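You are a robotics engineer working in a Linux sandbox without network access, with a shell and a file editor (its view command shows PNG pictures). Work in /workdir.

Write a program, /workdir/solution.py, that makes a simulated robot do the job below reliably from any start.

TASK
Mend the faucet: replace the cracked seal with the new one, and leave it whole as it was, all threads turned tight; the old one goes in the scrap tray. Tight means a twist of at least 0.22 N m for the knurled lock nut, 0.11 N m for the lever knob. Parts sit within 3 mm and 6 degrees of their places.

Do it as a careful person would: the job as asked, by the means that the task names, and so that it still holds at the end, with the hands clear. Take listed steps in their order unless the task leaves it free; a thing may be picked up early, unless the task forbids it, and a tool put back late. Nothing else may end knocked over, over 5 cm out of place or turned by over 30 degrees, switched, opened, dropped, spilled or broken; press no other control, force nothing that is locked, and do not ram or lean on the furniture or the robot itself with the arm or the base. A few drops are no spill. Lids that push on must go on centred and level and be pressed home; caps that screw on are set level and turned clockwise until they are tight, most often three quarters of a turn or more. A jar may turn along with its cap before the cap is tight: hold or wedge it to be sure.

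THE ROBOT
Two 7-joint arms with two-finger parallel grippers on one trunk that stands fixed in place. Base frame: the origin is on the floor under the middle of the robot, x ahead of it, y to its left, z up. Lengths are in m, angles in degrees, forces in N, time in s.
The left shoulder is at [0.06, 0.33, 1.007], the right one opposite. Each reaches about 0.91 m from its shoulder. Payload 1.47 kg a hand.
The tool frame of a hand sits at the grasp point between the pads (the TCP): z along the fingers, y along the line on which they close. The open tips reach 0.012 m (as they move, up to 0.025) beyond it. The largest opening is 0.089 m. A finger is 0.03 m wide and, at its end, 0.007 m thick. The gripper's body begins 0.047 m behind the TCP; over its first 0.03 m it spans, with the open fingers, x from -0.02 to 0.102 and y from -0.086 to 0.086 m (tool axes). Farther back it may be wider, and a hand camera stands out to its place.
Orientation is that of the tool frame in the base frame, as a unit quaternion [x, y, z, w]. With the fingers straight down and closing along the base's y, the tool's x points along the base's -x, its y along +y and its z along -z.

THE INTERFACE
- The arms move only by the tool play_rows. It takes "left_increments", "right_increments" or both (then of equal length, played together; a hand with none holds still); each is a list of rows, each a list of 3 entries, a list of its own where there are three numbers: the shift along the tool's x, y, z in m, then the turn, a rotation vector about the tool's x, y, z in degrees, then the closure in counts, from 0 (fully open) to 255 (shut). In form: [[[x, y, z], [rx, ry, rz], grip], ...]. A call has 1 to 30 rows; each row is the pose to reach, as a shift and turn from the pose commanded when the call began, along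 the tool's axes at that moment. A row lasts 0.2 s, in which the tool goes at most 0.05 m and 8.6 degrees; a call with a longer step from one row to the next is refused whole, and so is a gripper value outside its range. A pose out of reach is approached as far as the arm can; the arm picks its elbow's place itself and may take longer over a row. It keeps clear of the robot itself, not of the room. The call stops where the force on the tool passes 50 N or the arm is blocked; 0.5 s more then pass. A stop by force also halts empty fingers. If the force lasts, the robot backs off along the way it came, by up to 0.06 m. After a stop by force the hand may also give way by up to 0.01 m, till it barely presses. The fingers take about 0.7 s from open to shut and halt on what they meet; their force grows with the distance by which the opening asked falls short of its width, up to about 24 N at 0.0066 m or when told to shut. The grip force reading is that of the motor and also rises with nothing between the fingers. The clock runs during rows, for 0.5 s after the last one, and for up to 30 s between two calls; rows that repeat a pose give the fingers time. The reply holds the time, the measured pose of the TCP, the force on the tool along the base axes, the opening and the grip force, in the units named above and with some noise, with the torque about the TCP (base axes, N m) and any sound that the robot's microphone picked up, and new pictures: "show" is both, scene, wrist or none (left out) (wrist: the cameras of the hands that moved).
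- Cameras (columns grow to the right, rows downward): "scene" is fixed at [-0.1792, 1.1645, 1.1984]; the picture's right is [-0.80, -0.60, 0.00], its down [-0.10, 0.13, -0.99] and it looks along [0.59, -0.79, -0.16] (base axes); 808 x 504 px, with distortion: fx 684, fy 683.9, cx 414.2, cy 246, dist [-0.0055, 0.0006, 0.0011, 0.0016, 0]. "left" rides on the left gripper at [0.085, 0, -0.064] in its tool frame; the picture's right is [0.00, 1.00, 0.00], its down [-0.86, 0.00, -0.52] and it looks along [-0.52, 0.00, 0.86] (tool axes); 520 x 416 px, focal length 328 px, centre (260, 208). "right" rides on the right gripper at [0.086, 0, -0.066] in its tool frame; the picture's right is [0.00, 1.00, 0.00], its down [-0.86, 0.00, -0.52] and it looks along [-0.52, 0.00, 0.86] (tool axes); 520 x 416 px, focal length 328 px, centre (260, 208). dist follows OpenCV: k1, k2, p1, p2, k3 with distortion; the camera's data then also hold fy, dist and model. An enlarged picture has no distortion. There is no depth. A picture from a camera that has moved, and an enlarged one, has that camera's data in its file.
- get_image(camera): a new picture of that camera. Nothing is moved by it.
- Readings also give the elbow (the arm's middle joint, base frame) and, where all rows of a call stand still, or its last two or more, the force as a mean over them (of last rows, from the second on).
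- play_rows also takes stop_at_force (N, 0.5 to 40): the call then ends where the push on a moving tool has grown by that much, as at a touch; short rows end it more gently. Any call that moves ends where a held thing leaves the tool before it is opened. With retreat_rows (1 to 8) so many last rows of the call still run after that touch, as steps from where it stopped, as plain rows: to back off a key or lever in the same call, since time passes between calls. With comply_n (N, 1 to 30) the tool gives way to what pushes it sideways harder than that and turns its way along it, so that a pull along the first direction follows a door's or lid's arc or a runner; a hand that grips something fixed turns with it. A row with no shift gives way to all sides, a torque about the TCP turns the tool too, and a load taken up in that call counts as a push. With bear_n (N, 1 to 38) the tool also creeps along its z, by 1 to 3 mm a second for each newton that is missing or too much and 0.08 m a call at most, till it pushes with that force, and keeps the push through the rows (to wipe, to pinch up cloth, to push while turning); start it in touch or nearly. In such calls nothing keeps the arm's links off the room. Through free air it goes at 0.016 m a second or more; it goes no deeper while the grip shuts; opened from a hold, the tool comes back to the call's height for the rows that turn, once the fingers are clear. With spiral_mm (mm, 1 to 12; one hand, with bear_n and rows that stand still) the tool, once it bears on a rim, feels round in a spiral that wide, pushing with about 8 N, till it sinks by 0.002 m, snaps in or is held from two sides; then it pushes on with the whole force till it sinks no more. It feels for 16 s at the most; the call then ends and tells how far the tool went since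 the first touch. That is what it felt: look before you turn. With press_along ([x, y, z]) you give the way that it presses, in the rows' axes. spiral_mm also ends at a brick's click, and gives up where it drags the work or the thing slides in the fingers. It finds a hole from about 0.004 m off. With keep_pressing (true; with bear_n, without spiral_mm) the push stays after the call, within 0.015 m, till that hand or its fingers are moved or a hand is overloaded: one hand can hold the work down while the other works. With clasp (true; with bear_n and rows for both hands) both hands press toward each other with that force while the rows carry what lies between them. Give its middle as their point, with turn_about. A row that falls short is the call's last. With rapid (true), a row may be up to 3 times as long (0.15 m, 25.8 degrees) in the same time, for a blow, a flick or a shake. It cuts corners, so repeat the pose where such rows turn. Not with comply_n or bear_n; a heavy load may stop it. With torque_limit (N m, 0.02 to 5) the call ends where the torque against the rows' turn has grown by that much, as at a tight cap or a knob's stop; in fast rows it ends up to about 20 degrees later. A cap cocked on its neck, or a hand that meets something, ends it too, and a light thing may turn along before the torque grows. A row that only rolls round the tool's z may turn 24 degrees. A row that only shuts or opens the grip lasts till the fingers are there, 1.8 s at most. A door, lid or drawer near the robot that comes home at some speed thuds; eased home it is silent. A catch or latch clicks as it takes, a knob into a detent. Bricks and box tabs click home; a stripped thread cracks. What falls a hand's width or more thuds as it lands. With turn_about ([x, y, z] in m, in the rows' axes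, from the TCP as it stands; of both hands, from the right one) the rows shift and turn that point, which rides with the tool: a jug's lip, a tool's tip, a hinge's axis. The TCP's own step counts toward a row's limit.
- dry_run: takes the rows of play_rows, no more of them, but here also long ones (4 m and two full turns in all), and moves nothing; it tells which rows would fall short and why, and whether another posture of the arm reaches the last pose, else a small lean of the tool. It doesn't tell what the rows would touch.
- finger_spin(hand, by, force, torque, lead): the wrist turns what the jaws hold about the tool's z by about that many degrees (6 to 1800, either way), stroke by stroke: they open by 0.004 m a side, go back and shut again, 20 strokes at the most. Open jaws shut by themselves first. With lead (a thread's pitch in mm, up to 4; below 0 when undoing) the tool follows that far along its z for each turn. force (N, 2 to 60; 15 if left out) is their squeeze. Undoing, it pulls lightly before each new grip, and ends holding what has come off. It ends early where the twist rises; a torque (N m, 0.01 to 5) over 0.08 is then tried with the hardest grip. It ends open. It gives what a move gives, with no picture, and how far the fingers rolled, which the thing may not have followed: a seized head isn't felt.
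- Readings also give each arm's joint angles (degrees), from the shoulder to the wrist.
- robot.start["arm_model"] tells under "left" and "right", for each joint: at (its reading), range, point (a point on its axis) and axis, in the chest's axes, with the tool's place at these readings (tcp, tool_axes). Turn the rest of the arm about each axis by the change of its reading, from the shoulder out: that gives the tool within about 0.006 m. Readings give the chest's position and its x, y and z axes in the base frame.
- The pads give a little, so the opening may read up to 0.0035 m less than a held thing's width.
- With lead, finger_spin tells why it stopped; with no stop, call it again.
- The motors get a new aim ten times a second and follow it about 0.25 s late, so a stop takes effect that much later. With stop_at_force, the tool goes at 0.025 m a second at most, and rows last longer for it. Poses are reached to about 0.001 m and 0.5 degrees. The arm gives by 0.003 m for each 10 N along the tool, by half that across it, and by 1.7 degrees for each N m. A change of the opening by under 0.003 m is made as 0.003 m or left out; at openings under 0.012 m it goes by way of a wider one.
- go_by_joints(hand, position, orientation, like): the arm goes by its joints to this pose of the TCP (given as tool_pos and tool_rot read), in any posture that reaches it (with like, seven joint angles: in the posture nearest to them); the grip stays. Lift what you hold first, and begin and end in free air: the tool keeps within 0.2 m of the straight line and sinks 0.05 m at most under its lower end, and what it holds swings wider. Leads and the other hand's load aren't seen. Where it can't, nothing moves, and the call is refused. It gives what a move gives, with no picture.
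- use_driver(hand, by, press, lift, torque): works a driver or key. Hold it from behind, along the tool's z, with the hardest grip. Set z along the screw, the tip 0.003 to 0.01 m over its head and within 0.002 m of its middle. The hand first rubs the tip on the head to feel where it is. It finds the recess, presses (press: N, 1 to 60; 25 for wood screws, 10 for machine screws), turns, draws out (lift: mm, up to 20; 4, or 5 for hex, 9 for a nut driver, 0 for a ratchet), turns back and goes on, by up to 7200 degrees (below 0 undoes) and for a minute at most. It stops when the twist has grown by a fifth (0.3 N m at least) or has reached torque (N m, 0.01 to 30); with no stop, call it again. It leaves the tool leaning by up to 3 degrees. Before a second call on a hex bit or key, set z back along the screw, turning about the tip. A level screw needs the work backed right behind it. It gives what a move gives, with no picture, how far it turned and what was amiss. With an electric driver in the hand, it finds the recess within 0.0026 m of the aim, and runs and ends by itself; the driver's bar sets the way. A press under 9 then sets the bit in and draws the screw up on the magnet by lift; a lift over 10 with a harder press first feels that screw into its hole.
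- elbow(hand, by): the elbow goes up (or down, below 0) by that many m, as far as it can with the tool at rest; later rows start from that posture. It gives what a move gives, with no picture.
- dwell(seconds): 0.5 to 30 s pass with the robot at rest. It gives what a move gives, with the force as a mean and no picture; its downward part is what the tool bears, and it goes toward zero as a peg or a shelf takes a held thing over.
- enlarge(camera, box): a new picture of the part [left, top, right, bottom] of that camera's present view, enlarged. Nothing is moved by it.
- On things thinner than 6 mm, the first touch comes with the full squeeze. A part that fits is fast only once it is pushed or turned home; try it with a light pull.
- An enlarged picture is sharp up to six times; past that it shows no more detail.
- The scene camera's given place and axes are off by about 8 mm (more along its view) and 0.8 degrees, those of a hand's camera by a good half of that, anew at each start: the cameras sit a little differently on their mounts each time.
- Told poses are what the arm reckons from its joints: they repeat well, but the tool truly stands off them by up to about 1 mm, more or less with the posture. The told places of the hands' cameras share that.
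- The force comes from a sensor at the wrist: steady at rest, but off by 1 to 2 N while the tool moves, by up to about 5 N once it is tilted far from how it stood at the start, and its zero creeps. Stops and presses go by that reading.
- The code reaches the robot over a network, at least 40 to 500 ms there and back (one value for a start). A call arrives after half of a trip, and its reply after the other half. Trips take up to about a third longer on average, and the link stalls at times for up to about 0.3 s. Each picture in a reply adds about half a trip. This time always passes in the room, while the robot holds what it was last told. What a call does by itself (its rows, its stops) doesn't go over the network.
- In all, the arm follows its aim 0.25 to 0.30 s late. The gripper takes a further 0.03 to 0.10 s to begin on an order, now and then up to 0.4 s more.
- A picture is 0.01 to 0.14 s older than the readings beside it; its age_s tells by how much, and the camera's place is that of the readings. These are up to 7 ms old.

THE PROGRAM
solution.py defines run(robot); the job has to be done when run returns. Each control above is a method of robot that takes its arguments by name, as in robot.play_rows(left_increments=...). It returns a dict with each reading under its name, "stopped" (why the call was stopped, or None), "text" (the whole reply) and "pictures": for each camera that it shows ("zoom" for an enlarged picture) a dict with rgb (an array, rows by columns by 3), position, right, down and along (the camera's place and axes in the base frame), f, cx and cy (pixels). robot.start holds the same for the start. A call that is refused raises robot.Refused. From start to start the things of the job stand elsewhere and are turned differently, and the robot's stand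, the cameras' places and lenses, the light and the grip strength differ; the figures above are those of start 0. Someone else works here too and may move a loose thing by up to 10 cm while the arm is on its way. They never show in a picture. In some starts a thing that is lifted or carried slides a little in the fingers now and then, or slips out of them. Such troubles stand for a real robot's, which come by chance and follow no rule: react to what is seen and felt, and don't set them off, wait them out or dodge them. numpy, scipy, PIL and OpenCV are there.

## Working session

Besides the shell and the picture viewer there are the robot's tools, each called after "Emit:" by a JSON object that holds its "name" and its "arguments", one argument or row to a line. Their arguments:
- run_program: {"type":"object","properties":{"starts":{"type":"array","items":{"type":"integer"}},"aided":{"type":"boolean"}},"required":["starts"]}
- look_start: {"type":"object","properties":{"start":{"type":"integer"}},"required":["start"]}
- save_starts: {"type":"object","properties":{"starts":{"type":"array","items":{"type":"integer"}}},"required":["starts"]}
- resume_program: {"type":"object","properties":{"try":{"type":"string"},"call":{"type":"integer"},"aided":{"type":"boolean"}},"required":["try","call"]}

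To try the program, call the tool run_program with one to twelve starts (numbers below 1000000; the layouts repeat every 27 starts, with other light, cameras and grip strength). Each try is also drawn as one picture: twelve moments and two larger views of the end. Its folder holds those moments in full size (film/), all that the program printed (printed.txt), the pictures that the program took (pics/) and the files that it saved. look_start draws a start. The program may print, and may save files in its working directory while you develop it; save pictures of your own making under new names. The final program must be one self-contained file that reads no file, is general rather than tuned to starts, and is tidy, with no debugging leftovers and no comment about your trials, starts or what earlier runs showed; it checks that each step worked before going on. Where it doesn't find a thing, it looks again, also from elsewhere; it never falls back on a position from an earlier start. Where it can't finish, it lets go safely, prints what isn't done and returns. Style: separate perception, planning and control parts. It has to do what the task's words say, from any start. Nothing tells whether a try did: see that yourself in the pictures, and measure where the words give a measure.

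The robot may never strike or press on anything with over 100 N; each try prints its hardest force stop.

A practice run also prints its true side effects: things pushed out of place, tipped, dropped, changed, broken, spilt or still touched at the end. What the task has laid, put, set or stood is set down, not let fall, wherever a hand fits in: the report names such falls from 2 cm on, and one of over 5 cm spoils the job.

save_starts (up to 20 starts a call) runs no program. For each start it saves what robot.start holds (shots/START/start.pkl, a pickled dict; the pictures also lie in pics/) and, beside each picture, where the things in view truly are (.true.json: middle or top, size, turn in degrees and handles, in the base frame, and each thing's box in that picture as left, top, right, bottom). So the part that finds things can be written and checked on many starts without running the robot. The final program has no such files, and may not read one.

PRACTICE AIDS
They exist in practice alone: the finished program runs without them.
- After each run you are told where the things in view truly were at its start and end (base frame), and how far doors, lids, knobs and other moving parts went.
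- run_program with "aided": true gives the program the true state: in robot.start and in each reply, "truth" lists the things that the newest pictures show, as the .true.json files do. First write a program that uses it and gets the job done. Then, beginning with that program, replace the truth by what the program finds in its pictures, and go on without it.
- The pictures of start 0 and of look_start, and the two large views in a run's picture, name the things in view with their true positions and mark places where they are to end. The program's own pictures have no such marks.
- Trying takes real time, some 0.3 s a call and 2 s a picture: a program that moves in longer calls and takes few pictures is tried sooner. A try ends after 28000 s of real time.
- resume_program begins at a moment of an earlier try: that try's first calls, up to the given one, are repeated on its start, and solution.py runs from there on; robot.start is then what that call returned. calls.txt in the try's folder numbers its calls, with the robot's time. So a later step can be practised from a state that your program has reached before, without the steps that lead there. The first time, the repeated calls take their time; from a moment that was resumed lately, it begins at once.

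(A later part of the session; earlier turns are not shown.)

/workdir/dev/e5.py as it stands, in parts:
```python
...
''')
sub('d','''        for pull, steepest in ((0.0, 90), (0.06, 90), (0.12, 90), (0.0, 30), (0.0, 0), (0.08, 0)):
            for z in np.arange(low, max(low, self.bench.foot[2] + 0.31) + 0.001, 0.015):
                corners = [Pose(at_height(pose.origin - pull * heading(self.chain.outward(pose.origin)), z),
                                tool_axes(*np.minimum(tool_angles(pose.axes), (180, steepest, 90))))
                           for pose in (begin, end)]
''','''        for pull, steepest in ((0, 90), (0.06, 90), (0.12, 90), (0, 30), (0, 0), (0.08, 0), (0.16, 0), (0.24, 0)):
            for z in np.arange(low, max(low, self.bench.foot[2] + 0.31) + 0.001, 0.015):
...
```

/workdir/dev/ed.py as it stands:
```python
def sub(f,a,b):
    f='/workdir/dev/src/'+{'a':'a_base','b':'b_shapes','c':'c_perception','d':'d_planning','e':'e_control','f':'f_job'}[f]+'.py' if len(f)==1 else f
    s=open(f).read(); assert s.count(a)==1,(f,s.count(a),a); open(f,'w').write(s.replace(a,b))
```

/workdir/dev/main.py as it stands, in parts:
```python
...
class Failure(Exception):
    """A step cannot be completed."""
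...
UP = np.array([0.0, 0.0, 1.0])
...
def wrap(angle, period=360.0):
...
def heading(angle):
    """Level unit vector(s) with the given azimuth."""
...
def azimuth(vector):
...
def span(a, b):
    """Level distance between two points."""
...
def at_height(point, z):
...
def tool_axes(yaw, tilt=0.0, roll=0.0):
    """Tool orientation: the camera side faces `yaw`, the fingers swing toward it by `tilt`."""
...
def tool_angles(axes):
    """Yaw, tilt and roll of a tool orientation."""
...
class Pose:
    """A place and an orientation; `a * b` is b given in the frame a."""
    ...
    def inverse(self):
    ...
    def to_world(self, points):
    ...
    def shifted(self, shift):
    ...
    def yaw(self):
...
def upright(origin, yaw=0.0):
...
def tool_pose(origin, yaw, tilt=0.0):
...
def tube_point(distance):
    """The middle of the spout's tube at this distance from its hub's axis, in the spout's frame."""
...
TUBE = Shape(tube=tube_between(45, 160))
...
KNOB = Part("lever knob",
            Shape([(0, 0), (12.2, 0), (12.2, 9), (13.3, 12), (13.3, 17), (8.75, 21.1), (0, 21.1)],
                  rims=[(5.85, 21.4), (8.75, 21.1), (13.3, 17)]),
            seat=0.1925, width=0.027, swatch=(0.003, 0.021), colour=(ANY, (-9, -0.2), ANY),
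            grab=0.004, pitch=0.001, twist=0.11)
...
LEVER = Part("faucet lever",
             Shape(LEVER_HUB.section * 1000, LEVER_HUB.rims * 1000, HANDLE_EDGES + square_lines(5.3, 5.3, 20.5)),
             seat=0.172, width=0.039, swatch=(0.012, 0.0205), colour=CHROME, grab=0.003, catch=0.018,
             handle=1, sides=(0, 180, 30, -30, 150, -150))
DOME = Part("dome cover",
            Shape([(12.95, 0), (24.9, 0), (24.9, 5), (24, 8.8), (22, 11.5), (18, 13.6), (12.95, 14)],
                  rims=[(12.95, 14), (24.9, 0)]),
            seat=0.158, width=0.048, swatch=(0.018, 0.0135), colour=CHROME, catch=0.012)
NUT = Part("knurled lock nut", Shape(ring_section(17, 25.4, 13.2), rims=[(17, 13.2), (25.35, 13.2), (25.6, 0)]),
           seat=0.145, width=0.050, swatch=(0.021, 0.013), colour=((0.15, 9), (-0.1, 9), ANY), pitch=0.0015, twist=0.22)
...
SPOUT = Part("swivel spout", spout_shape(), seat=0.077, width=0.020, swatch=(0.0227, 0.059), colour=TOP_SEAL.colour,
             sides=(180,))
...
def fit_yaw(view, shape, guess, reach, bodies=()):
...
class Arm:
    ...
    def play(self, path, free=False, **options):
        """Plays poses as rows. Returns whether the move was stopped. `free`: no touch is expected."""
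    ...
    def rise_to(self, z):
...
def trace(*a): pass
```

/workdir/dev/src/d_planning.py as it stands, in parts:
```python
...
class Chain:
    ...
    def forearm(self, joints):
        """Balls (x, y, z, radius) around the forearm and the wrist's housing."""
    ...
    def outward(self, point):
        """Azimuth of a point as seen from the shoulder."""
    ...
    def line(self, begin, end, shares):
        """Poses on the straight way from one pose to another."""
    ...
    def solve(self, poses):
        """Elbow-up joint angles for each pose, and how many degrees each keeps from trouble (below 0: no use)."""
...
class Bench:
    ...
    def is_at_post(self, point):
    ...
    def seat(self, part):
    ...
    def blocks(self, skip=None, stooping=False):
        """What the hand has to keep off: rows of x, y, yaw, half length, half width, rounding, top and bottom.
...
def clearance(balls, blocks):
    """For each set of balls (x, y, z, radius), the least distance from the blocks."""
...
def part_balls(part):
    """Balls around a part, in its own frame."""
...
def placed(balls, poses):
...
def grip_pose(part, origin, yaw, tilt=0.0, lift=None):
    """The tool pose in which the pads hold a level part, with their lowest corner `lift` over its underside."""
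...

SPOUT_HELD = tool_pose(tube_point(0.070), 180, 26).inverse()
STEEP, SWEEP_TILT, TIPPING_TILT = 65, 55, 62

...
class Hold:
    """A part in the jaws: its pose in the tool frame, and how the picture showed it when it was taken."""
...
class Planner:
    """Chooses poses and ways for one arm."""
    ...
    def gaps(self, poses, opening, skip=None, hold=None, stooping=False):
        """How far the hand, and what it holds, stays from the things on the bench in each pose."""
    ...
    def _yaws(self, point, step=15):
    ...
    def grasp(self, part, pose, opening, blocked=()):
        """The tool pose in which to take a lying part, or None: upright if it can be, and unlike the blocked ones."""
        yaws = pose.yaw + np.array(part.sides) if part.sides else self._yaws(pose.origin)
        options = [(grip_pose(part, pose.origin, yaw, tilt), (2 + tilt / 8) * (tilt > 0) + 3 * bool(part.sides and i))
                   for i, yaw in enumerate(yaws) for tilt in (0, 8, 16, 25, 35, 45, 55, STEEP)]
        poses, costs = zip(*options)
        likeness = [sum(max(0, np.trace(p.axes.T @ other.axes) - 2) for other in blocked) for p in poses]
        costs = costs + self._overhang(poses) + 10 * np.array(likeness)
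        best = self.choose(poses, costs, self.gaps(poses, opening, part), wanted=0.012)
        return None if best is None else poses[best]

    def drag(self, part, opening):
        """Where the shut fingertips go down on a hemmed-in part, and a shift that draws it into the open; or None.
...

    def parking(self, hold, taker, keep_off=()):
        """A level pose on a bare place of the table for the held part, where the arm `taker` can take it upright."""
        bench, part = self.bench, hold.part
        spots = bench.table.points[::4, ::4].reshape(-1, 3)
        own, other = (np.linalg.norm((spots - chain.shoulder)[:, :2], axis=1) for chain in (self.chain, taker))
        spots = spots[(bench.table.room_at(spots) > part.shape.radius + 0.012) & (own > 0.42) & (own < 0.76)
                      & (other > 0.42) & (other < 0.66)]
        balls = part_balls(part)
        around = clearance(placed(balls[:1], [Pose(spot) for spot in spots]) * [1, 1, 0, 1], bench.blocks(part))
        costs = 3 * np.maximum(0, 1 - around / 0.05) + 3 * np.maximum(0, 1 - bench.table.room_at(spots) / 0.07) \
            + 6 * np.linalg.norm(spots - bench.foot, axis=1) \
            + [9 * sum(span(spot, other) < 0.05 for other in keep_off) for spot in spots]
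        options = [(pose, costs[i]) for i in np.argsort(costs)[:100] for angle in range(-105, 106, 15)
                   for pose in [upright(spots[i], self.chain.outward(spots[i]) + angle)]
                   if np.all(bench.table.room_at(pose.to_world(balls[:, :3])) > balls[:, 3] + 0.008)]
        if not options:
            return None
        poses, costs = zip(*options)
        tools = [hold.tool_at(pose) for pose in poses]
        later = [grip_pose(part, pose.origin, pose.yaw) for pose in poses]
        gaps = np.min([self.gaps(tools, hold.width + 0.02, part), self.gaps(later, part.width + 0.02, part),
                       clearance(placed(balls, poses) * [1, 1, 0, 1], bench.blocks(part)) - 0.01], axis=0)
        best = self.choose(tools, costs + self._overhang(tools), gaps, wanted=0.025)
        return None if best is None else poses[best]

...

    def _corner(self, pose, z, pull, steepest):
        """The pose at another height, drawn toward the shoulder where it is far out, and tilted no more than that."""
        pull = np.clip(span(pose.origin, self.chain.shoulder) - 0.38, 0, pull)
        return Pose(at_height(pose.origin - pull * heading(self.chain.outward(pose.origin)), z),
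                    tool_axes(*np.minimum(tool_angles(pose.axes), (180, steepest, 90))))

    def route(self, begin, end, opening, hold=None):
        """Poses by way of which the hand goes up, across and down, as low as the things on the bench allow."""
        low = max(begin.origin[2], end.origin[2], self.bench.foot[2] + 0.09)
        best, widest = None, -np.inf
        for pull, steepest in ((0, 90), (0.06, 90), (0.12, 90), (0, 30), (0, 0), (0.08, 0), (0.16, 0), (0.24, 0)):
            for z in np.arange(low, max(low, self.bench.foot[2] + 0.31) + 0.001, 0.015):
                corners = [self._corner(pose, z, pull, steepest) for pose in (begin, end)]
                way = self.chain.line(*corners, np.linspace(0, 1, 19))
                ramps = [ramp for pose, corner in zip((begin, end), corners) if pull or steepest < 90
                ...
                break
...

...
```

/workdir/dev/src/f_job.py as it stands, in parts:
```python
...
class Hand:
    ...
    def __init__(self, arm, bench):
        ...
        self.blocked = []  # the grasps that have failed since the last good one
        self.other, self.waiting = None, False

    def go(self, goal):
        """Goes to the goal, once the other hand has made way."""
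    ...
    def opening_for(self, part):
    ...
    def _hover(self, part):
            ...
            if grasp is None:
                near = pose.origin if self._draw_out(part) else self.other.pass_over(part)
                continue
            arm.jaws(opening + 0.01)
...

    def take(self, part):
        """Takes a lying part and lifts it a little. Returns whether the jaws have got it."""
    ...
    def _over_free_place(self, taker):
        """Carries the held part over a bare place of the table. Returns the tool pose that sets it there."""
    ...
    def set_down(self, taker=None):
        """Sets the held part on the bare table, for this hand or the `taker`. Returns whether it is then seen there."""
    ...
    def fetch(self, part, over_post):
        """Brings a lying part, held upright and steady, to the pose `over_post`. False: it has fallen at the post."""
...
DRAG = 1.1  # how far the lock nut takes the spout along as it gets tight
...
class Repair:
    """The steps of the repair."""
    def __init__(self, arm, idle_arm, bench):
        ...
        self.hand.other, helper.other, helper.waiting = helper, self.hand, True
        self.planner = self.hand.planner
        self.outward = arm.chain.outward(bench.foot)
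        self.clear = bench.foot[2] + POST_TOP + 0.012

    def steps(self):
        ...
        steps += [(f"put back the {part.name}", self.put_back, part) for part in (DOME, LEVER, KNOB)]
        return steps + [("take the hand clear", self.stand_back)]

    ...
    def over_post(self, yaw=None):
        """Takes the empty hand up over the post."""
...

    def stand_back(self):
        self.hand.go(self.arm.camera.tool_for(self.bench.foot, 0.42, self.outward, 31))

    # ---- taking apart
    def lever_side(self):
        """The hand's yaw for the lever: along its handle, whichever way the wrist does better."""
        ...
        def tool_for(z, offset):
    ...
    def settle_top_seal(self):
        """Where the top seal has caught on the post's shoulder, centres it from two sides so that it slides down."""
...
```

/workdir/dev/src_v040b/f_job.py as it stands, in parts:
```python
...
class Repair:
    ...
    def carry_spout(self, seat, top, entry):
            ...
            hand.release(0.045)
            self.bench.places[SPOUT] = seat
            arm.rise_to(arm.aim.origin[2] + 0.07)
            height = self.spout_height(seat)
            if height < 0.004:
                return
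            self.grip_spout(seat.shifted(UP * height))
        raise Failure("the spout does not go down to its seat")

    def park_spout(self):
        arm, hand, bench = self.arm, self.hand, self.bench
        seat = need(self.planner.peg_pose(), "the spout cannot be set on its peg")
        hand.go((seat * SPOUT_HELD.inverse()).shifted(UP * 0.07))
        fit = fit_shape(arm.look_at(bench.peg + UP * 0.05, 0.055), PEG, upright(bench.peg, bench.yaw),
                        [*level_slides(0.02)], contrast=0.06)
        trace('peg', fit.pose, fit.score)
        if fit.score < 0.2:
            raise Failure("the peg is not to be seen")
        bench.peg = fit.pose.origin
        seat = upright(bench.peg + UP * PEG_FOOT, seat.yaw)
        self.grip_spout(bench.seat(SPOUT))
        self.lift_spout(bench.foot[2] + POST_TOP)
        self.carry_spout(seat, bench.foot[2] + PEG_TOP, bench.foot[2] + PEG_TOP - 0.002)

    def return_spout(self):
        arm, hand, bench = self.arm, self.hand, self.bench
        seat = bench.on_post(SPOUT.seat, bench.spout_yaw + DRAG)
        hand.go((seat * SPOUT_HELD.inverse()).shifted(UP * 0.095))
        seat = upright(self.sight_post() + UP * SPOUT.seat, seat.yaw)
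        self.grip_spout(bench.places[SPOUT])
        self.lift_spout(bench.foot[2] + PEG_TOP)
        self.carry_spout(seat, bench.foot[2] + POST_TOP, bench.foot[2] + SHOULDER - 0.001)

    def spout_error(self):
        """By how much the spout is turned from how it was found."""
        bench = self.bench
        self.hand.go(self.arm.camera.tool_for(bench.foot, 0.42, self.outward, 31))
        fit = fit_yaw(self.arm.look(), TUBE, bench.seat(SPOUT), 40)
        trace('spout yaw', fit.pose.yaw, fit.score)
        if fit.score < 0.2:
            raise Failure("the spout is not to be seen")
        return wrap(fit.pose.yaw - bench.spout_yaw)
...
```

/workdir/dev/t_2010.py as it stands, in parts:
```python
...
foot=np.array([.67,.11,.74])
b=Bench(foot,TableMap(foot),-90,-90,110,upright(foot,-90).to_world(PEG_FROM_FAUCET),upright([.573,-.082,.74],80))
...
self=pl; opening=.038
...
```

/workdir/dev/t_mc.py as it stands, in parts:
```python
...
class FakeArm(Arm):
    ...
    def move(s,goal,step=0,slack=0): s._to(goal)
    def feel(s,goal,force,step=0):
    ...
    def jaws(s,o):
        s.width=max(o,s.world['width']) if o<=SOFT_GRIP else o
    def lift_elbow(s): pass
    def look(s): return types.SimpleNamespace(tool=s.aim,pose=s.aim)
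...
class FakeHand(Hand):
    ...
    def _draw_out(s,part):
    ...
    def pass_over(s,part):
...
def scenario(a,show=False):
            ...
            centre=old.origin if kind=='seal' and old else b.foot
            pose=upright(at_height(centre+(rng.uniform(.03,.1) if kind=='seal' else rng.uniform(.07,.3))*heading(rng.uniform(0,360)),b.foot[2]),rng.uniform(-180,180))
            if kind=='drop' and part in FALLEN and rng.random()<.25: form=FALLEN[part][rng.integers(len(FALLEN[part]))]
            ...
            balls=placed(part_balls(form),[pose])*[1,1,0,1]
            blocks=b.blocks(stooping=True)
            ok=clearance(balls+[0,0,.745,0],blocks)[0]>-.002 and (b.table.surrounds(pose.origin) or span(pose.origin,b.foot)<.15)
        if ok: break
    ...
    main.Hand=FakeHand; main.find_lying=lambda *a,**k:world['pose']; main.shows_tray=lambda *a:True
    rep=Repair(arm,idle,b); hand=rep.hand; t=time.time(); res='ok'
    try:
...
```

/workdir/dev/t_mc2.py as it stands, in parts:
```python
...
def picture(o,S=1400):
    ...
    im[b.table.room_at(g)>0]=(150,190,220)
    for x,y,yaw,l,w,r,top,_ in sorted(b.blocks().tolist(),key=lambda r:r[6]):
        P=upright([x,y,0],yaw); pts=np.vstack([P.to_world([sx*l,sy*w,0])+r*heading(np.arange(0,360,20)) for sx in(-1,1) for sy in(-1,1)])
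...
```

View /tmp/m1.png

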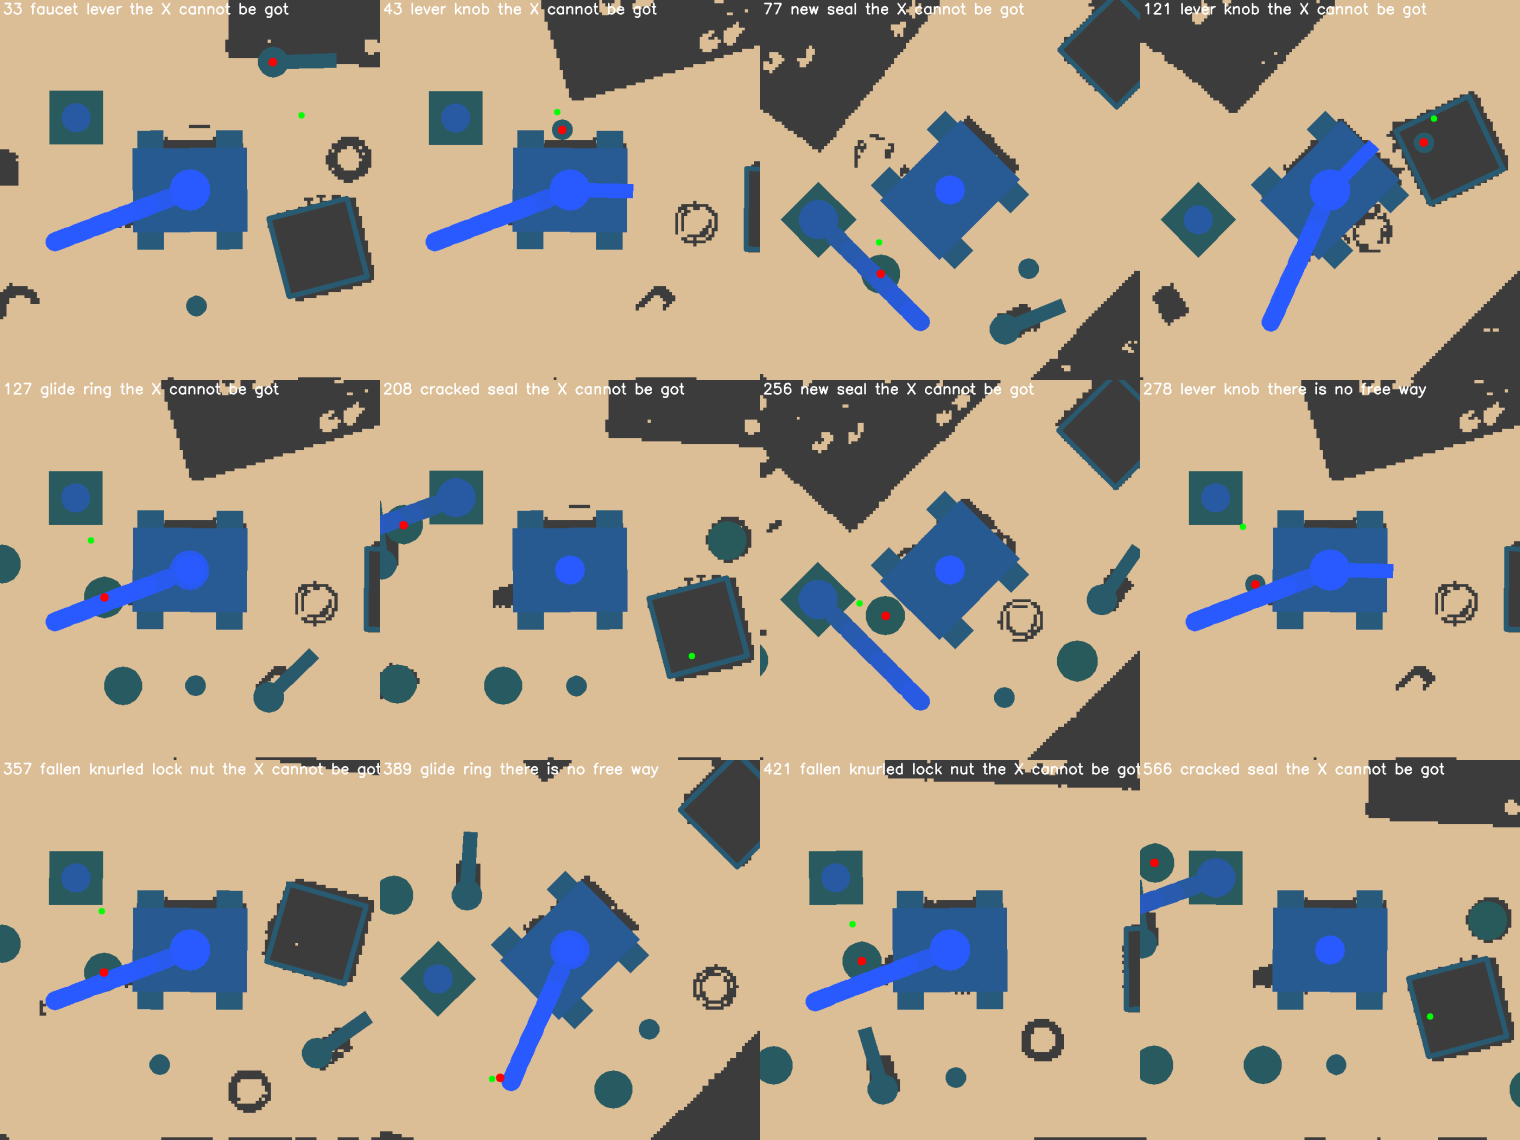

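```bash
cd /workdir/dev; cp src_v064/*.py src/; grep -n "def spout_error" -A32 src/f_job.py; grep -n "def lock_spout" -A22 src/f_job.py; grep -n "def return_spout" -A8 src/f_job.py;  grep -n "def _over_free_place" -A36 src/f_job.py
```

```text
749:    def spout_error(self):
750-        """By how much the spout is turned from how it was found."""
751-        bench = self.bench
752-        self.stand_back()
753-        fit = fit_yaw(self.arm.look(), TUBE, bench.seat(SPOUT), 40)
754-        trace('spout yaw', fit.pose.yaw, fit.score)
755-        if fit.score < 0.2:
756-            raise Failure("the spout is not to be seen")
757-        return wrap(fit.pose.yaw - bench.spout_yaw)
758-
759-    def swivel_spout(self, wanted):
760-        """Swivels the loose spout until it is turned by `wanted` from how it was found."""
761-        arm, bench = self.arm, self.bench
762-        held = tool_pose(tube_point(0.11), 180, 22).inverse()
763-        for _ in range(3):
764-            error = self.spout_error()
765-            if abs(error - wanted) < 0.7:
766-                return
767-            angles = np.linspace(error, wanted + 0.3 * np.sign(wanted - error), 3 + int(abs(error - wanted)))
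768-            grasps = [bench.on_post(SPOUT.seat, bench.spout_yaw + angle) * held.inverse() for angle in angles]
769-            arm.jaws(0.045)
770-            self.hand.go(grasps[0].shifted(UP * 0.04))
771-            if not arm.feel(grasps[0], 5, 0.004):
772-                arm.jaws(0)
773-                arm.play(grasps[1:], stop_at_force=8)
774-            arm.jaws(0.045)
775-            arm.rise_to(arm.aim.origin[2] + 0.07)
776-
777-    # ---- the seals
778-
779-    def steep_approach(self, yaw):
780-        """Brings the steeply tilted, open hand over the post. Returns where the post stands for it."""
781-        above = grip_pose(OLD_SEAL, self.bench.foot + UP * 0.2, yaw, STEEP).shifted(UP * 0.03)
1009:    def lock_spout(self):
1010-        """Puts back the lock nut so that it locks the spout turned as it was found."""
1011-        self.swivel_spout(DRAG)
1012-        self.put_back(NUT)
1013-        for _ in range(2):
1014-            if abs(self.spout_error()) < 1.6:
1015-                return
1016-            self.reach_for_nut(self.outward - 90)
1017-            if not self.hand.close_on(NUT, self.bench.seat(NUT)):
1018-                raise Failure("the lock nut cannot be gripped")
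1019-            self.arm.roll(-180, NUT.pitch / 2)
1020-            self.hand.release()
1021-            self.over_post()
1022-            self.swivel_spout(DRAG / 2)
1023-            self.reach_for_nut(self.outward)
1024-            if not self.fasten(NUT, self.outward, NUT.pitch / 2):
1025-                raise Failure("the lock nut does not get tight")
1026-
1027-
1028-def run(robot):
1029-    repair, steps = None, [("all of the repair",)]
1030-    try:
1031-        repair = Repair(*Survey(robot).run())
743:    def return_spout(self):
744-        seat = self.bench.on_post(SPOUT.seat, self.bench.spout_yaw + DRAG)
745-        self.hand.go((seat * SPOUT_HELD.inverse()).shifted(UP * 0.095))
746-        self.move_spout(self.bench.places[SPOUT], upright(self.sight_post() + UP * SPOUT.seat, seat.yaw))
747-        self.settle_top_seal()
748-
749-    def spout_error(self):
750-        """By how much the spout is turned from how it was found."""
751-        bench = self.bench
345:    def _over_free_place(self, taker):
346-        """Carries the held part over a bare place of the table. Returns the tool pose that sets it there."""
347-        bench, hold, tried = self.bench, self.hold, []
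348-        while len(tried) < 6 and (place := self.planner.parking(hold, taker.arm.chain, tried)):
349-            tried.append(place.origin)
350-            self.go(hold.tool_at(place).shifted(UP * 0.075))
351-            view = self.arm.look()
352-            bench.table.revise(view, place.origin, 0.045, [(LOAD, (view.tool * hold.pose).shifted(-UP * 0.006))])
353-            trace('park', hold.part.name, place, bench.table.room_at(place.origin))
354-            free = bench.table.room_at(place.origin) > hold.part.shape.radius + 0.006
355-            if free or hold.part.handle or self.has_dropped():
356-                return hold.tool_at(place)
357-        raise Failure(f"there is no free place for the {hold.part.name}")
358-
359-    def set_down(self, taker=None):
360-        """Sets the held part on the bare table, for this hand or the `taker`. Returns whether it is then seen there."""
361-        arm, bench, part = self.arm, self.bench, self.hold.part
362-        goal = None if self.has_dropped() else self._over_free_place(taker or self)
363-        if not self.has_dropped():
364-            arm.move(goal.shifted(UP * 0.032))
365-        if self.has_dropped():
366-            self.release()
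367-            trace('dropped', part.name, self.left_at)
368-            return False
369-        arm.feel(goal.shifted(-UP * 0.03), 2.5, 0.003)
370-        trace('down', (arm.pose.origin - goal.origin) * 1000)
371-        self.release(part.width + 0.016)
372-        arm.rise_to(bench.foot[2] + 0.085)
373-        guess = upright(at_height(self.left_at.origin, bench.foot[2]), self.left_at.yaw)
374-        if pose := find_lying(arm.look_at(guess.origin, room_for(part) + 0.01), part, guess, 0.028):
375-            bench.places[part] = pose
376-        return pose is not None
377-
378-    def pass_over(self, part):
379-        """Brings a lying part to where the other hand can get at it. Returns where to look for it."""
380-        pose = self.bench.places[part]
381-        need(self.planner.grasp(part, pose, self.opening_for(part)), f"the {part.name} cannot be got at")
```

```bash
cd /workdir/dev; cat > e6.py <<'EOF'
from ed import sub
sub('d','''        for pull, steepest in ((0.0, 90), (0.06, 90), (0.12, 90), (0.0, 30), (0.0, 0), (0.08, 0)):
            for z in np.arange(low, max(low, self.bench.foot[2] + 0.31) + 0.001, 0.015):
                corners = [Pose(at_height(pose.origin - pull * heading(self.chain.outward(pose.origin)), z),
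                                tool_axes(*np.minimum(tool_angles(pose.axes), (180, steepest, 90))))
                           for pose in (begin, end)]
''','''        for pull, steepest in ((0, 90), (0.06, 90), (0.12, 90), (0, 30), (0, 0), (0.08, 0), (0.16, 0), (0.24, 0)):
            for z in np.arange(low, max(low, self.bench.foot[2] + 0.31) + 0.001, 0.015):
                corners = [self._corner(pose, z, pull, steepest) for pose in (begin, end)]
''')
sub('d','''    def route(self, begin, end, opening, hold=None):
''','''    def _corner(self, pose, z, pull, steepest):
        """The pose at another height, drawn toward the shoulder where it is far out, and tilted no more than that."""
        pull = np.clip(span(pose.origin, self.chain.shoulder) - 0.33, 0, pull)
        return Pose(at_height(pose.origin - pull * heading(self.chain.outward(pose.origin)), z),
                    tool_axes(*np.minimum(tool_angles(pose.axes), (180, steepest, 90))))

    def route(self, begin, end, opening, hold=None):
''')
sub('d','''        yaws = pose.yaw + np.array(part.sides) if part.sides else self._yaws(pose.origin)
''','''        if clearance(placed(part_balls(part), [pose.shifted(UP * 0.08)]), self.bench.blocks(part))[0] < -0.002:
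            return None
        yaws = pose.yaw + np.array(part.sides) if part.sides else self._yaws(pose.origin)
''')
sub('d','''    def parking(self, hold, taker, keep_off=()):
''','''    def spout_aside(self, part, opening):
        """The least angle by which the spout can be swivelled so that the hand gets at a lying part, or None."""
        places = self.bench.places
        for angle in (25, -25, 40, -40, 60, -60) if SPOUT in places else ():
            grasps, aside = swivel_grasps(places[SPOUT], angle), places[SPOUT] * upright([0, 0, 0], angle)
            room = clearance(placed(part_balls(SPOUT)[1:], [aside]), self.bench.blocks(SPOUT))[0]
            if min(room, self.gaps(grasps, 0.045, SPOUT).min()) > 0.003 and self.chain.solve(grasps)[1].min() > 0:
                then = Planner(self.chain, self.camera, replace(self.bench, places={**places, SPOUT: aside}))
                if then.grasp(part, places[part], opening) or then.drag(part, opening):
                    return angle
        return None

    def parking(self, hold, taker, keep_off=()):
''')
sub('d','''SPOUT_HELD = tool_pose(tube_point(0.070), 180, 26).inverse()
''','''def swivel_grasps(pose, angle):
    """The tool poses in which the jaws lead the spout's tube round by that angle."""
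    return [pose * upright([0, 0, 0], step) * tool_pose(tube_point(0.11), 180, 22)
            for step in np.linspace(0, angle, 3 + int(abs(angle) / 1.5))]


SPOUT_HELD = tool_pose(tube_point(0.070), 180, 26).inverse()
''')
sub('f','''        self.other, self.waiting = None, False
''','''        self.other, self.waiting = None, False
        self.uncover = None  # the way to get a part from under the spout, where there is one
''')
sub('f','''                near = pose.origin if self._draw_out(part) else self.other.pass_over(part)
''','''                freed = self._draw_out(part) or (self.uncover and self.uncover(part))
                near = pose.origin if freed else self.other.pass_over(part)
''')
sub('f','''    def _over_free_place(self, taker):
        """Carries the held part over a bare place of the table. Returns the tool pose that sets it there."""
        bench, hold, tried = self.bench, self.hold, []
        while len(tried) < 6 and (place := self.planner.parking(hold, taker.arm.chain, tried)):
''','''    def _over_free_place(self, taker, keep_off):
        """Carries the held part over a bare place of the table. Returns the tool pose that sets it there."""
        bench, hold, tried = self.bench, self.hold, []
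        while len(tried) < 6 and (place := self.planner.parking(hold, taker.arm.chain, [*keep_off, *tried])):
''')
sub('f','''    def set_down(self, taker=None):''','''    def set_down(self, taker=None, keep_off=()):''')
sub('f','''self._over_free_place(taker or self)''','''self._over_free_place(taker or self, keep_off)''')
sub('f','''        self.planner = self.hand.planner
''','''        self.planner, self.hand.uncover = self.hand.planner, self.uncover
''')
sub('f','''    def stand_back(self):
        self.hand.go(self.arm.camera.tool_for(self.bench.foot, 0.42, self.outward, 31))
''','''    def stand_back(self, point):
        """Takes the hand to where its camera looks down on the point from afar."""
        self.hand.go(self.arm.camera.tool_for(at_height(point, self.bench.foot[2]), 0.42, self.outward, 31))
''')
sub('f','''("take the hand clear", self.stand_back)]''','''("take the hand clear", self.stand_back, self.bench.foot)]''')
old=open('src/f_job.py').read(); a=old.index('        self.settle_top_seal()\n\n    def spout_error('); b=old.index('    # ---- the seals')
sub('f',old[a:b],'''        self.bench.places[SPOUT] = seat
        self.settle_top_seal()

    def spout_error(self, yaw):
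        """By how much the spout is seen to be turned from that yaw."""
        places = self.bench.places
        self.stand_back(places[SPOUT].origin)
        fit = fit_yaw(self.arm.look(), TUBE, places[SPOUT], 40)
        trace('spout yaw', fit.pose.yaw, fit.score)
        if fit.score < 0.2:
            raise Failure("the spout is not to be seen")
        places[SPOUT] = fit.pose
        return wrap(fit.pose.yaw - yaw)

    def swivel_spout(self, yaw, tolerance=0.7):
        """Swivels the loose spout to that yaw."""
        arm, places = self.arm, self.bench.places
        for _ in range(4):
            error = self.spout_error(yaw)
            if abs(error) < tolerance:
                return
            grasps = swivel_grasps(places[SPOUT], -error - 0.3 * np.sign(error))
            arm.jaws(0.045)
            self.hand.go(grasps[0].shifted(UP * 0.04))
            if not arm.feel(grasps[0], 5, 0.004):
                arm.jaws(0)
                arm.play(grasps[1:], stop_at_force=8)
                trace('swivelled', error, arm.stop_reason[:30], arm.force)
                places[SPOUT] = upright(places[SPOUT].origin, azimuth(arm.pose.origin - places[SPOUT].origin))
            arm.jaws(0.045)
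            arm.rise_to(arm.aim.origin[2] + 0.07)

    def uncover(self, part):
        """Moves a part from under the spout, which is unlocked and swivelled for that. Returns whether it can be."""
        hand, bench, opening = self.hand, self.bench, self.hand.opening_for(part)
        if (angle := self.planner.spout_aside(part, opening)) is None:
            return False
        home, hand.uncover = bench.places[SPOUT], None
        trace('uncover', part.name, bench.places[part], angle)
        fitted = [one for one in (KNOB, LEVER, DOME, NUT)
                  if one in bench.places and bench.is_at_post(bench.places[one].origin)]
        for one in fitted:
            self.lay_aside(one, bench.foot)
        self.swivel_spout(home.yaw + (self.planner.spout_aside(part, opening) or angle), 3)
        if any(hand.take(part) for _ in range(3)):
            hand.set_down(keep_off=home.to_world([tube_point(distance) for distance in (0.1, 0.14, 0.18)]))
        self.swivel_spout(home.yaw)
        hand.uncover = self.uncover
        if fitted:
            self.lock_spout()
        for one in reversed(fitted[:-1]):
            self.put_back(one)
        return True

''')
sub('f','''        self.swivel_spout(DRAG)
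        self.put_back(NUT)
        for _ in range(2):
            if abs(self.spout_error()) < 1.6:
''','''        yaw = self.bench.spout_yaw
        self.swivel_spout(yaw + DRAG)
        self.put_back(NUT)
        for _ in range(2):
            if abs(self.spout_error(yaw)) < 1.6:
''')
sub('f','''            self.swivel_spout(DRAG / 2)''','''            self.swivel_spout(yaw + DRAG / 2)''')
EOF
PYTHONPATH=. python3 e6.py; python3 build.py; python3 t_2010.py | head -6 | tail -2 | head -1
python3 - <<'EOF'
s=open('t_mc.py').read()
s=s.replace('''            blocks=b.blocks(stooping=True)
            ok=clearance(balls+[0,0,.745,0],blocks)[0]>-.002 and''','''            blocks=b.blocks(SPOUT)
            ok=clearance(balls,blocks)[0]>-.002 and''')
s=s.replace('''    rep=Repair(arm,idle,b); hand=rep.hand;''','''    rep=FakeRepair(arm,idle,b); hand=rep.hand;''')
s=s.replace('''STEPS={''','''class FakeRepair(Repair):
    def spout_error(s,yaw):
        s.stand_back(s.bench.places[SPOUT].origin); s.arm.world['ev'].append('look'); return wrap(s.bench.places[SPOUT].yaw-yaw)
    def lay_aside(s,part,near):
        w=s.arm.world; keep=dict(w); seat=s.bench.places.pop(part); yaw=s.lever_side() if part is LEVER else s.outward; s.over_post(yaw)
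        pose=upright(at_height(seat.origin,s.clear),seat.yaw if part is LEVER else yaw); s.arm.move(grip_pose(part,pose.origin,yaw)); s.arm.width=part.width
        s.hand.hold=Hold(part,s.arm.aim.inverse()*pose,part.width); w['width']=part.width; s.hand.set_down(); w.update(keep)
    def lock_spout(s): s.put_back(NUT)
    def put_back(s,part):
        w=s.arm.world; keep=dict(w); w.update(pose=s.bench.places[part],width=part.width)
        s.hand.fetch(part,upright(at_height(s.bench.foot,s.clear),s.bench.lever_yaw if part is LEVER else s.outward+30*bool(part.pitch))); s.hand.hold=None; s.bench.places[part]=s.bench.seat(part); w.update(keep)
STEPS={''',1)
open('t_mc.py','w').write(s)
s=open('t_mc2.py').read().replace('top,_ in','top in'); open('t_mc2.py','w').write(s)
EOF
export OMP_NUM_THREADS=1 OPENBLAS_NUM_THREADS=1; python3 - <<'EOF'
from t_mc import *
for s in (77,127,208,256,278,357,389,421,566):
    o=scenario(('drop',s)); print(s,o['form'],o['res'],o['ev'],o['unreach'],round(o['t']))
EOF
```

```text
lines 2459
[(array([0.6349, 0.031 , 0.919 ]), array([18.3578,  0.    , -0.2196])), (array([0.4233, 0.2872, 0.919 ]), array([-97.3896,  -0.    ,  -0.2196])), (array([0.5822, 0.2687, 0.844 ]), array([-97.3896,  54.9864,  -0.2196]))]
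77 new seal the X cannot be got at @fetch>take>_hover>pass_over>pass_over ['pass'] [] 1Traceback (most recent call last):
  File "<stdin>", line 3, in <module>
  File "/workdir/dev/t_mc.py", line 95, in scenario
    hand.fetch(part,upright(at_height(b.foot,rep.clear),yaw))
    ~~~~~~~~~~^^^^^^^^^^^^^^^^^^^^^^^^^^^^^^^^^^^^^^^^^^^^^^^
  File "/workdir/dev/main.py", line 1769, in fetch
    if not self.take(part):
           ~~~~~~~~~^^^^^^
  File "/workdir/dev/main.py", line 1667, in take
    grasp = self._hover(part)
  File "/workdir/dev/main.py", line 1649, in _hover
    freed = self._draw_out(part) or (self.uncover and self.uncover(part))
                                                      ~~~~~~~~~~~~^^^^^^
  File "/workdir/dev/main.py", line 2134, in uncover
    self.swivel_spout(home.yaw + (self.planner.spout_aside(part, opening) or angle), 3)
    ~~~~~~~~~~~~~~~~~^^^^^^^^^^^^^^^^^^^^^^^^^^^^^^^^^^^^^^^^^^^^^^^^^^^^^^^^^^^^^^^^^^
  File "/workdir/dev/main.py", line 2117, in swivel_spout
    arm.play(grasps[1:], stop_at_force=8)
    ~~~~~~~~^^^^^^^^^^^^^^^^^^^^^^^^^^^^^
  File "/workdir/dev/main.py", line 1251, in play
    rows = [[step.origin.tolist(), Rotation.from_matrix(step.axes).as_rotvec(degrees=True).tolist(), self.grip]
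                                                                                                     ^^^^^^^^^
AttributeError: 'FakeArm' object has no attribute 'grip'
```

```bash
cd /workdir/dev; sed -i 's/^    def lift_elbow(s): pass/    def lift_elbow(s): pass\n    def play(s,path,**k): s._to(path[-1])/' t_mc.py; export OMP_NUM_THREADS=1 OPENBLAS_NUM_THREADS=1; python3 - <<'EOF' 2>&1 | grep -v "^ "
from t_mc import *
for s in (77,127,208,256,278,357,389,421,566):
    o=scenario(('drop',s),True); print(s,o['form'],o['res'],o['ev'],o['unreach'],round(o['t']))
    if o['res']!='ok':
        self=o['rep'].planner; places=self.bench.places; part=[p for p in places if p.name==o['form']][0]
        for angle in (25, -25, 40, -40, 60, -60):
            grasps, aside = swivel_grasps(places[SPOUT], angle), places[SPOUT] * upright([0, 0, 0], angle)
            room = clearance(placed(part_balls(SPOUT)[1:], [aside]), self.bench.blocks(SPOUT))[0]
            then = Planner(self.chain, self.camera, replace(self.bench, places={**places, SPOUT: aside}))
            print('>',angle,round(room,3), self.gaps(grasps, 0.045, SPOUT).min().round(3), self.chain.solve(grasps)[1].min().round(),then.grasp(part, places[part], .065) is not None, then.drag(part, .065) is not None)
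EOF
```

```text
Traceback (most recent call last):
main.Failure: the new seal cannot be got at
Traceback (most recent call last):
main.Failure: the new seal cannot be got at
Traceback (most recent call last):
main.Failure: the lever knob cannot be got at
Traceback (most recent call last):
main.Failure: the fallen knurled lock nut cannot be got at
Traceback (most recent call last):
main.Failure: the glide ring cannot be got at
Traceback (most recent call last):
main.Failure: the fallen knurled lock nut cannot be got at
77 new seal the X cannot be got at @fetch>take>_hover>pass_over>pass_over ['pass'] [] 1
> 25 0.007 -0.0 14.0 False True
> -25 0.007 0.043 -3.0 True True
> 40 0.007 -0.028 14.0 True True
> -40 0.007 0.043 -13.0 True True
> 60 -0.034 -0.045 14.0 True True
> -60 0.007 0.043 -17.0 True True
127 glide ring ok ['look', 'look', 'set', 'look', 'look'] [] 3
208 cracked seal ok ['look', 'look', 'drag', 'set', 'look', 'look', 'set'] [] 5
256 new seal the X cannot be got at @fetch>take>_hover>pass_over>pass_over ['pass'] [] 1
> 25 0.007 -0.0 9.0 False False
> -25 0.007 0.043 -8.0 False True
> 40 0.007 -0.029 9.0 False False
> -40 0.007 0.043 -16.0 False True
> 60 -0.033 -0.044 9.0 False True
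> -60 0.007 0.043 -17.0 False True
278 lever knob the X cannot be got at @fetch>take>_hover>pass_over>pass_over ['pass'] [] 1
> 25 -0.0 0.033 10.0 True True
> -25 -0.0 0.033 27.0 False True
> 40 -0.0 0.033 2.0 True True
> -40 -0.0 0.033 27.0 False True
> 60 -0.0 0.033 -1.0 True True
> -60 -0.001 0.033 -99.0 True True
357 fallen knurled lock nut the X cannot be got at @find>take>_hover>pass_over>pass_over ['pass'] [] 1
> 25 -0.001 0.033 8.0 True True
> -25 -0.001 0.033 25.0 False True
> 40 -0.001 0.033 1.0 True True
> -40 -0.001 0.033 25.0 True True
> 60 -0.001 0.033 -1.0 True True
> -60 -0.001 0.033 -99.0 True True
389 glide ring the X cannot be got at @fetch>take>_hover>pass_over>pass_over ['pass'] [] 1
> 25 0.007 0.033 -2.0 True True
> -25 0.007 0.033 -1.0 True True
> 40 0.007 0.033 -2.0 True True
> -40 0.007 0.033 -1.0 True True
> 60 0.007 0.033 -2.0 True True
> -60 0.007 0.033 -1.0 True True
421 fallen knurled lock nut the X cannot be got at @find>take>_hover>pass_over>pass_over ['pass'] [] 2
> 25 -0.001 0.033 17.0 True True
> -25 -0.001 0.033 26.0 False True
> 40 -0.001 0.033 8.0 True True
> -40 -0.001 0.033 -99.0 True True
> 60 -0.001 0.033 1.0 True True
> -60 -0.001 0.033 -99.0 True True
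566 cracked seal ok ['look', 'look', 'set', 'look', 'look', 'set'] [] 3
```

```bash
cd /workdir/dev; PYTHONPATH=. python3 - <<'EOF'
from ed import sub
sub('d','''            room = clearance(placed(part_balls(SPOUT)[1:], [aside]), self.bench.blocks(SPOUT))[0]
            if min(room, self.gaps(grasps, 0.045, SPOUT).min()) > 0.003 and self.chain.solve(grasps)[1].min() > 0:
''','''            room = clearance(placed(part_balls(SPOUT)[2:], [aside]), self.bench.blocks(SPOUT))[0]
            if min(room, self.gaps(grasps, 0.045, SPOUT).min()) > 0.003 and self.chain.solve(grasps)[1].min() > -10:
''')
EOF
python3 build.py; export OMP_NUM_THREADS=1 OPENBLAS_NUM_THREADS=1; sed -i 's/rng.uniform(.07,.3))/rng.uniform(.07,.25))/; s/(b.table.surrounds(pose.origin) or span(pose.origin,b.foot)<.15)/(b.table.surrounds(pose.origin) or span(pose.origin,b.foot)<.15) and span(pose.origin,[.06,.33])<.83/' t_mc.py; timeout 575 python3 t_mc.py drop 1000 560
```

```text
lines 2459
drop 560 mean t 2.0 unreach 0 [(('set',), 226), ((), 188), (('set', 'set'), 36), (('drag', 'set'), 28), (('drag',), 17), (('look', 'look', 'set', 'look', 'look'), 12)]
544 ok
9 the X cannot be got at @fetch>take>_hover>pass_over>pass_over
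      1070 knurled lock nut [0.811 0.273] [-0.013  0.091] ['pass']
      1110 faucet lever [0.865 0.331] [-0.071  0.194] ['pass']
      1127 new seal [0.873 0.339] [-0.078  0.153] ['pass']
      1150 faucet lever [0.843 0.119] [0.041 0.174] ['pass']
      1204 lever knob [0.818 0.326] [-0.066  0.098] ['pass']
      1221 dome cover [0.821 0.256] [0.004 0.101] ['pass']
      1283 faucet lever [0.867 0.208] [-0.047  0.196] ['pass']
2 there is no free way for the hand @fetch>take>_hover>uncover><genexpr>>take>_hover>_draw_out>_draw_out>go>travel
      1047 faucet lever [0.65  0.389] [-0.129 -0.069] ['set', 'set', 'look', 'look']
      1183 knurled lock nut [0.675 0.364] [-0.104 -0.044] ['look', 'look']
2 the X cannot be got at @find>take>_hover>pass_over>pass_over
      1165 fallen lever knob [0.864 0.188] [0.072 0.144] ['pass']
      1284 fallen knurled lock nut [0.882 0.33 ] [-0.069  0.163] ['pass']
1 there is no free way for the hand @fetch>take>_hover>go>travel
      1004 glide ring [0.645 0.429] [-0.169 -0.026] ['drag']
1 the X cannot be got at @scrap_old_seal>take>_hover>pass_over>pass_over
      1426 cracked seal [0.837 0.247] [0.013 0.117] ['pass']
1 the X is not to be found @fetch>take>_hover
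      1525 fallen lever knob [0.838 0.229] [0.032 0.118] []
```

```bash
cd /workdir/dev; python3 t_mc2.py 1047 1183 1004 1070 1204 1221 1150 1525 2>/dev/null; cat > t_mc3.py <<'EOF'
from t_mc import *
orig=Planner.route
def route(self,begin,end,opening,hold=None):
    r=orig(self,begin,end,opening,hold)
    if r is None:
        print('begin',begin.origin,tool_angles(begin.axes).round(),'end',end.origin,tool_angles(end.axes).round(),opening,self.gaps([begin,end],opening,hold and hold.part,hold))
        low = max(begin.origin[2], end.origin[2], self.bench.foot[2] + 0.09)
        for pull, steepest in ((0.0, 90), (0.06, 90),(0.0, 0), (0.08, 0),(.16,0)):
            out=[]
            for z in np.arange(low, max(low, self.bench.foot[2] + 0.31) + 0.001, 0.045):
                corners = [self._corner(p,z,pull,steepest) for p in (begin, end)]
                way = self.chain.line(*corners, np.linspace(0, 1, 19))
                ramps = [ramp for pose, corner in zip((begin, end), corners) if pull or steepest < 90 for ramp in self.chain.line(pose, corner, (0.35, 0.7))]
                gap = self.gaps(way + ramps, opening, hold and hold.part, hold)
                joints, margins = self.chain.solve(way[::2])
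                g2= clearance(self.chain.forearm(joints), self.bench.blocks(hold and hold.part)).min()
                out.append(f'{gap.min()*1000:.0f}@{gap.argmin()}/{g2*1000:.0f}/{margins.min():.0f}@{margins.argmin()}')
            print(pull,steepest,*out)
    return r
Planner.route=route
for s in sys.argv[1:]: scenario(('drop',int(s)))
EOF
python3 t_mc3.py 1047 1183 1004
```

```text
begin [0.6787 0.2612 1.057 ] [-6. 31. -0.] end [0.6509 0.3895 0.842 ] [ 36. -25.  -0.] 0.039 [0.0908 0.0073]
0.0 90 91@0/227/-99@7
0.06 90 -6@21/294/14@0
0.0 0 7@21/227/-99@4
0.08 0 -11@21/318/31@9
0.16 0 -16@21/337/57@0
begin [0.6787 0.2612 1.057 ] [-6. 31. -0.] end [0.6758 0.3654 0.842 ] [ 63. -25.  -0.] 0.05 [0.0929 0.004 ]
0.0 90 92@4/258/-99@7
0.06 90 -11@21/294/14@0
0.0 0 4@21/245/-99@3
0.08 0 -15@21/319/37@7
0.16 0 -16@21/333/57@0
begin [0.6802 0.4296 0.8415] [ 55. -25.  -0.] end [0.6798 0.4305 0.8283] [-96.  35.  -0.] 0.078 [0.019  0.0077]
0.0 90 -28@15/97/14@0 -7@13/141/4@0 7@14/166/-99@0 33@16/219/-99@0 75@16/237/-99@0
0.06 90 -31@11/114/20@6 -18@6/155/25@6 -11@21/197/32@6 -11@21/239/32@0 -11@21/279/21@0
0.0 0 -27@14/110/4@1 -10@22/139/-99@1 -0@21/166/-99@0 4@21/214/-99@0 5@21/247/-99@0
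0.08 0 -34@10/117/29@9 -23@21/161/35@9 -23@21/205/42@9 -20@21/249/37@1 -19@21/289/27@1
0.16 0 -34@7/129/23@9 -21@22/172/30@9 -19@21/216/37@9 -11@22/259/45@9 -2@19/302/52@9
```

View /tmp/m1.png

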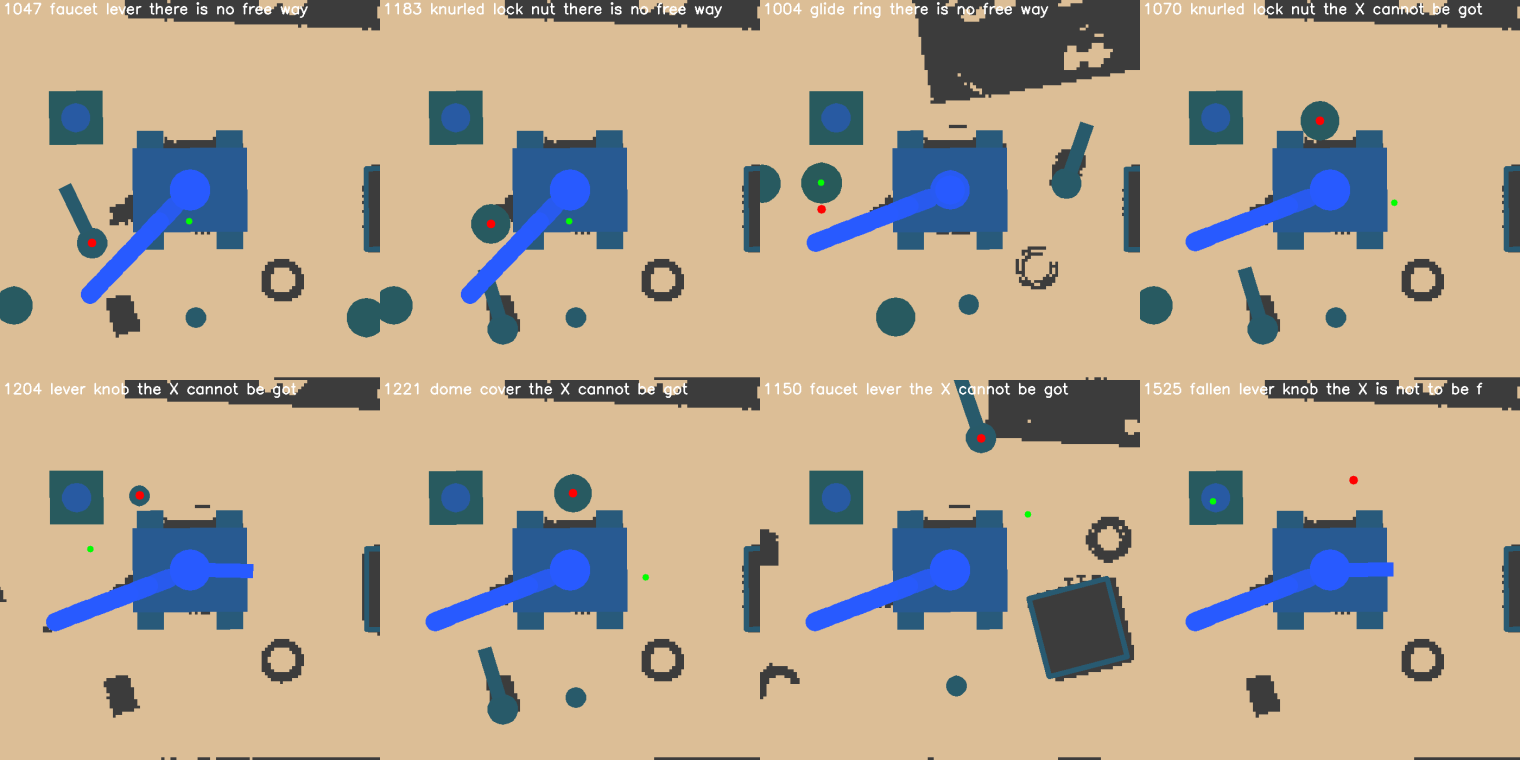

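```bash
cd /workdir/dev; PYTHONPATH=. python3 - <<'EOF'
from ed import sub
sub('d','''                    tool_axes(*np.minimum(tool_angles(pose.axes), (180, steepest, 90))))

''','''                    tool_axes(*np.clip(tool_angles(pose.axes), (-180, -steepest, -90), (180, steepest, 90))))

''')
sub('d','''        low = max(begin.origin[2], end.origin[2], self.bench.foot[2] + 0.09)
''','''        table = self.bench.foot[2]
        lowest, low = np.maximum(sorted((begin.origin[2], end.origin[2])), table + 0.09)
        heights = [*np.arange(low, max(low, table + 0.31) + 0.001, 0.015), *np.arange(low - 0.03, lowest, -0.03)]
''')
sub('d','''            for z in np.arange(low, max(low, self.bench.foot[2] + 0.31) + 0.001, 0.015):
''','''            for z in heights:
''')
EOF
python3 build.py; python3 t_mc3.py 1047 1183 1004; sed -n '/    def route/,/    def sloped/p' src/d_planning.py
```

```text
lines 2461
    def route(self, begin, end, opening, hold=None):
        """Poses by way of which the hand goes up, across and down, as low as the things on the bench allow."""
        table = self.bench.foot[2]
        lowest, low = np.maximum(sorted((begin.origin[2], end.origin[2])), table + 0.09)
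        heights = [*np.arange(low, max(low, table + 0.31) + 0.001, 0.015), *np.arange(low - 0.03, lowest, -0.03)]
        best, widest = None, -np.inf
        for pull, steepest in ((0, 90), (0.06, 90), (0.12, 90), (0, 30), (0, 0), (0.08, 0), (0.16, 0), (0.24, 0)):
            for z in heights:
                corners = [self._corner(pose, z, pull, steepest) for pose in (begin, end)]
                way = self.chain.line(*corners, np.linspace(0, 1, 19))
                ramps = [ramp for pose, corner in zip((begin, end), corners) if pull or steepest < 90
                         for ramp in self.chain.line(pose, corner, (0.35, 0.7))]
                gap = self.gaps(way + ramps, opening, hold and hold.part, hold).min()
                if gap <= widest + 0.003:
                    continue
                joints, margins = self.chain.solve(way[::2])
                gap = min(gap, clearance(self.chain.forearm(joints), self.bench.blocks(hold and hold.part)).min())
                if gap > widest + 0.003 and margins.min() > -3:
                    best, widest = corners, gap
                    if gap > 0.015:
                        return [*best, end]
            if widest > 0.004:
                break
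        return None if best is None or widest < -0.002 else [*best, end]

    def sloped(self, route, hold):
```

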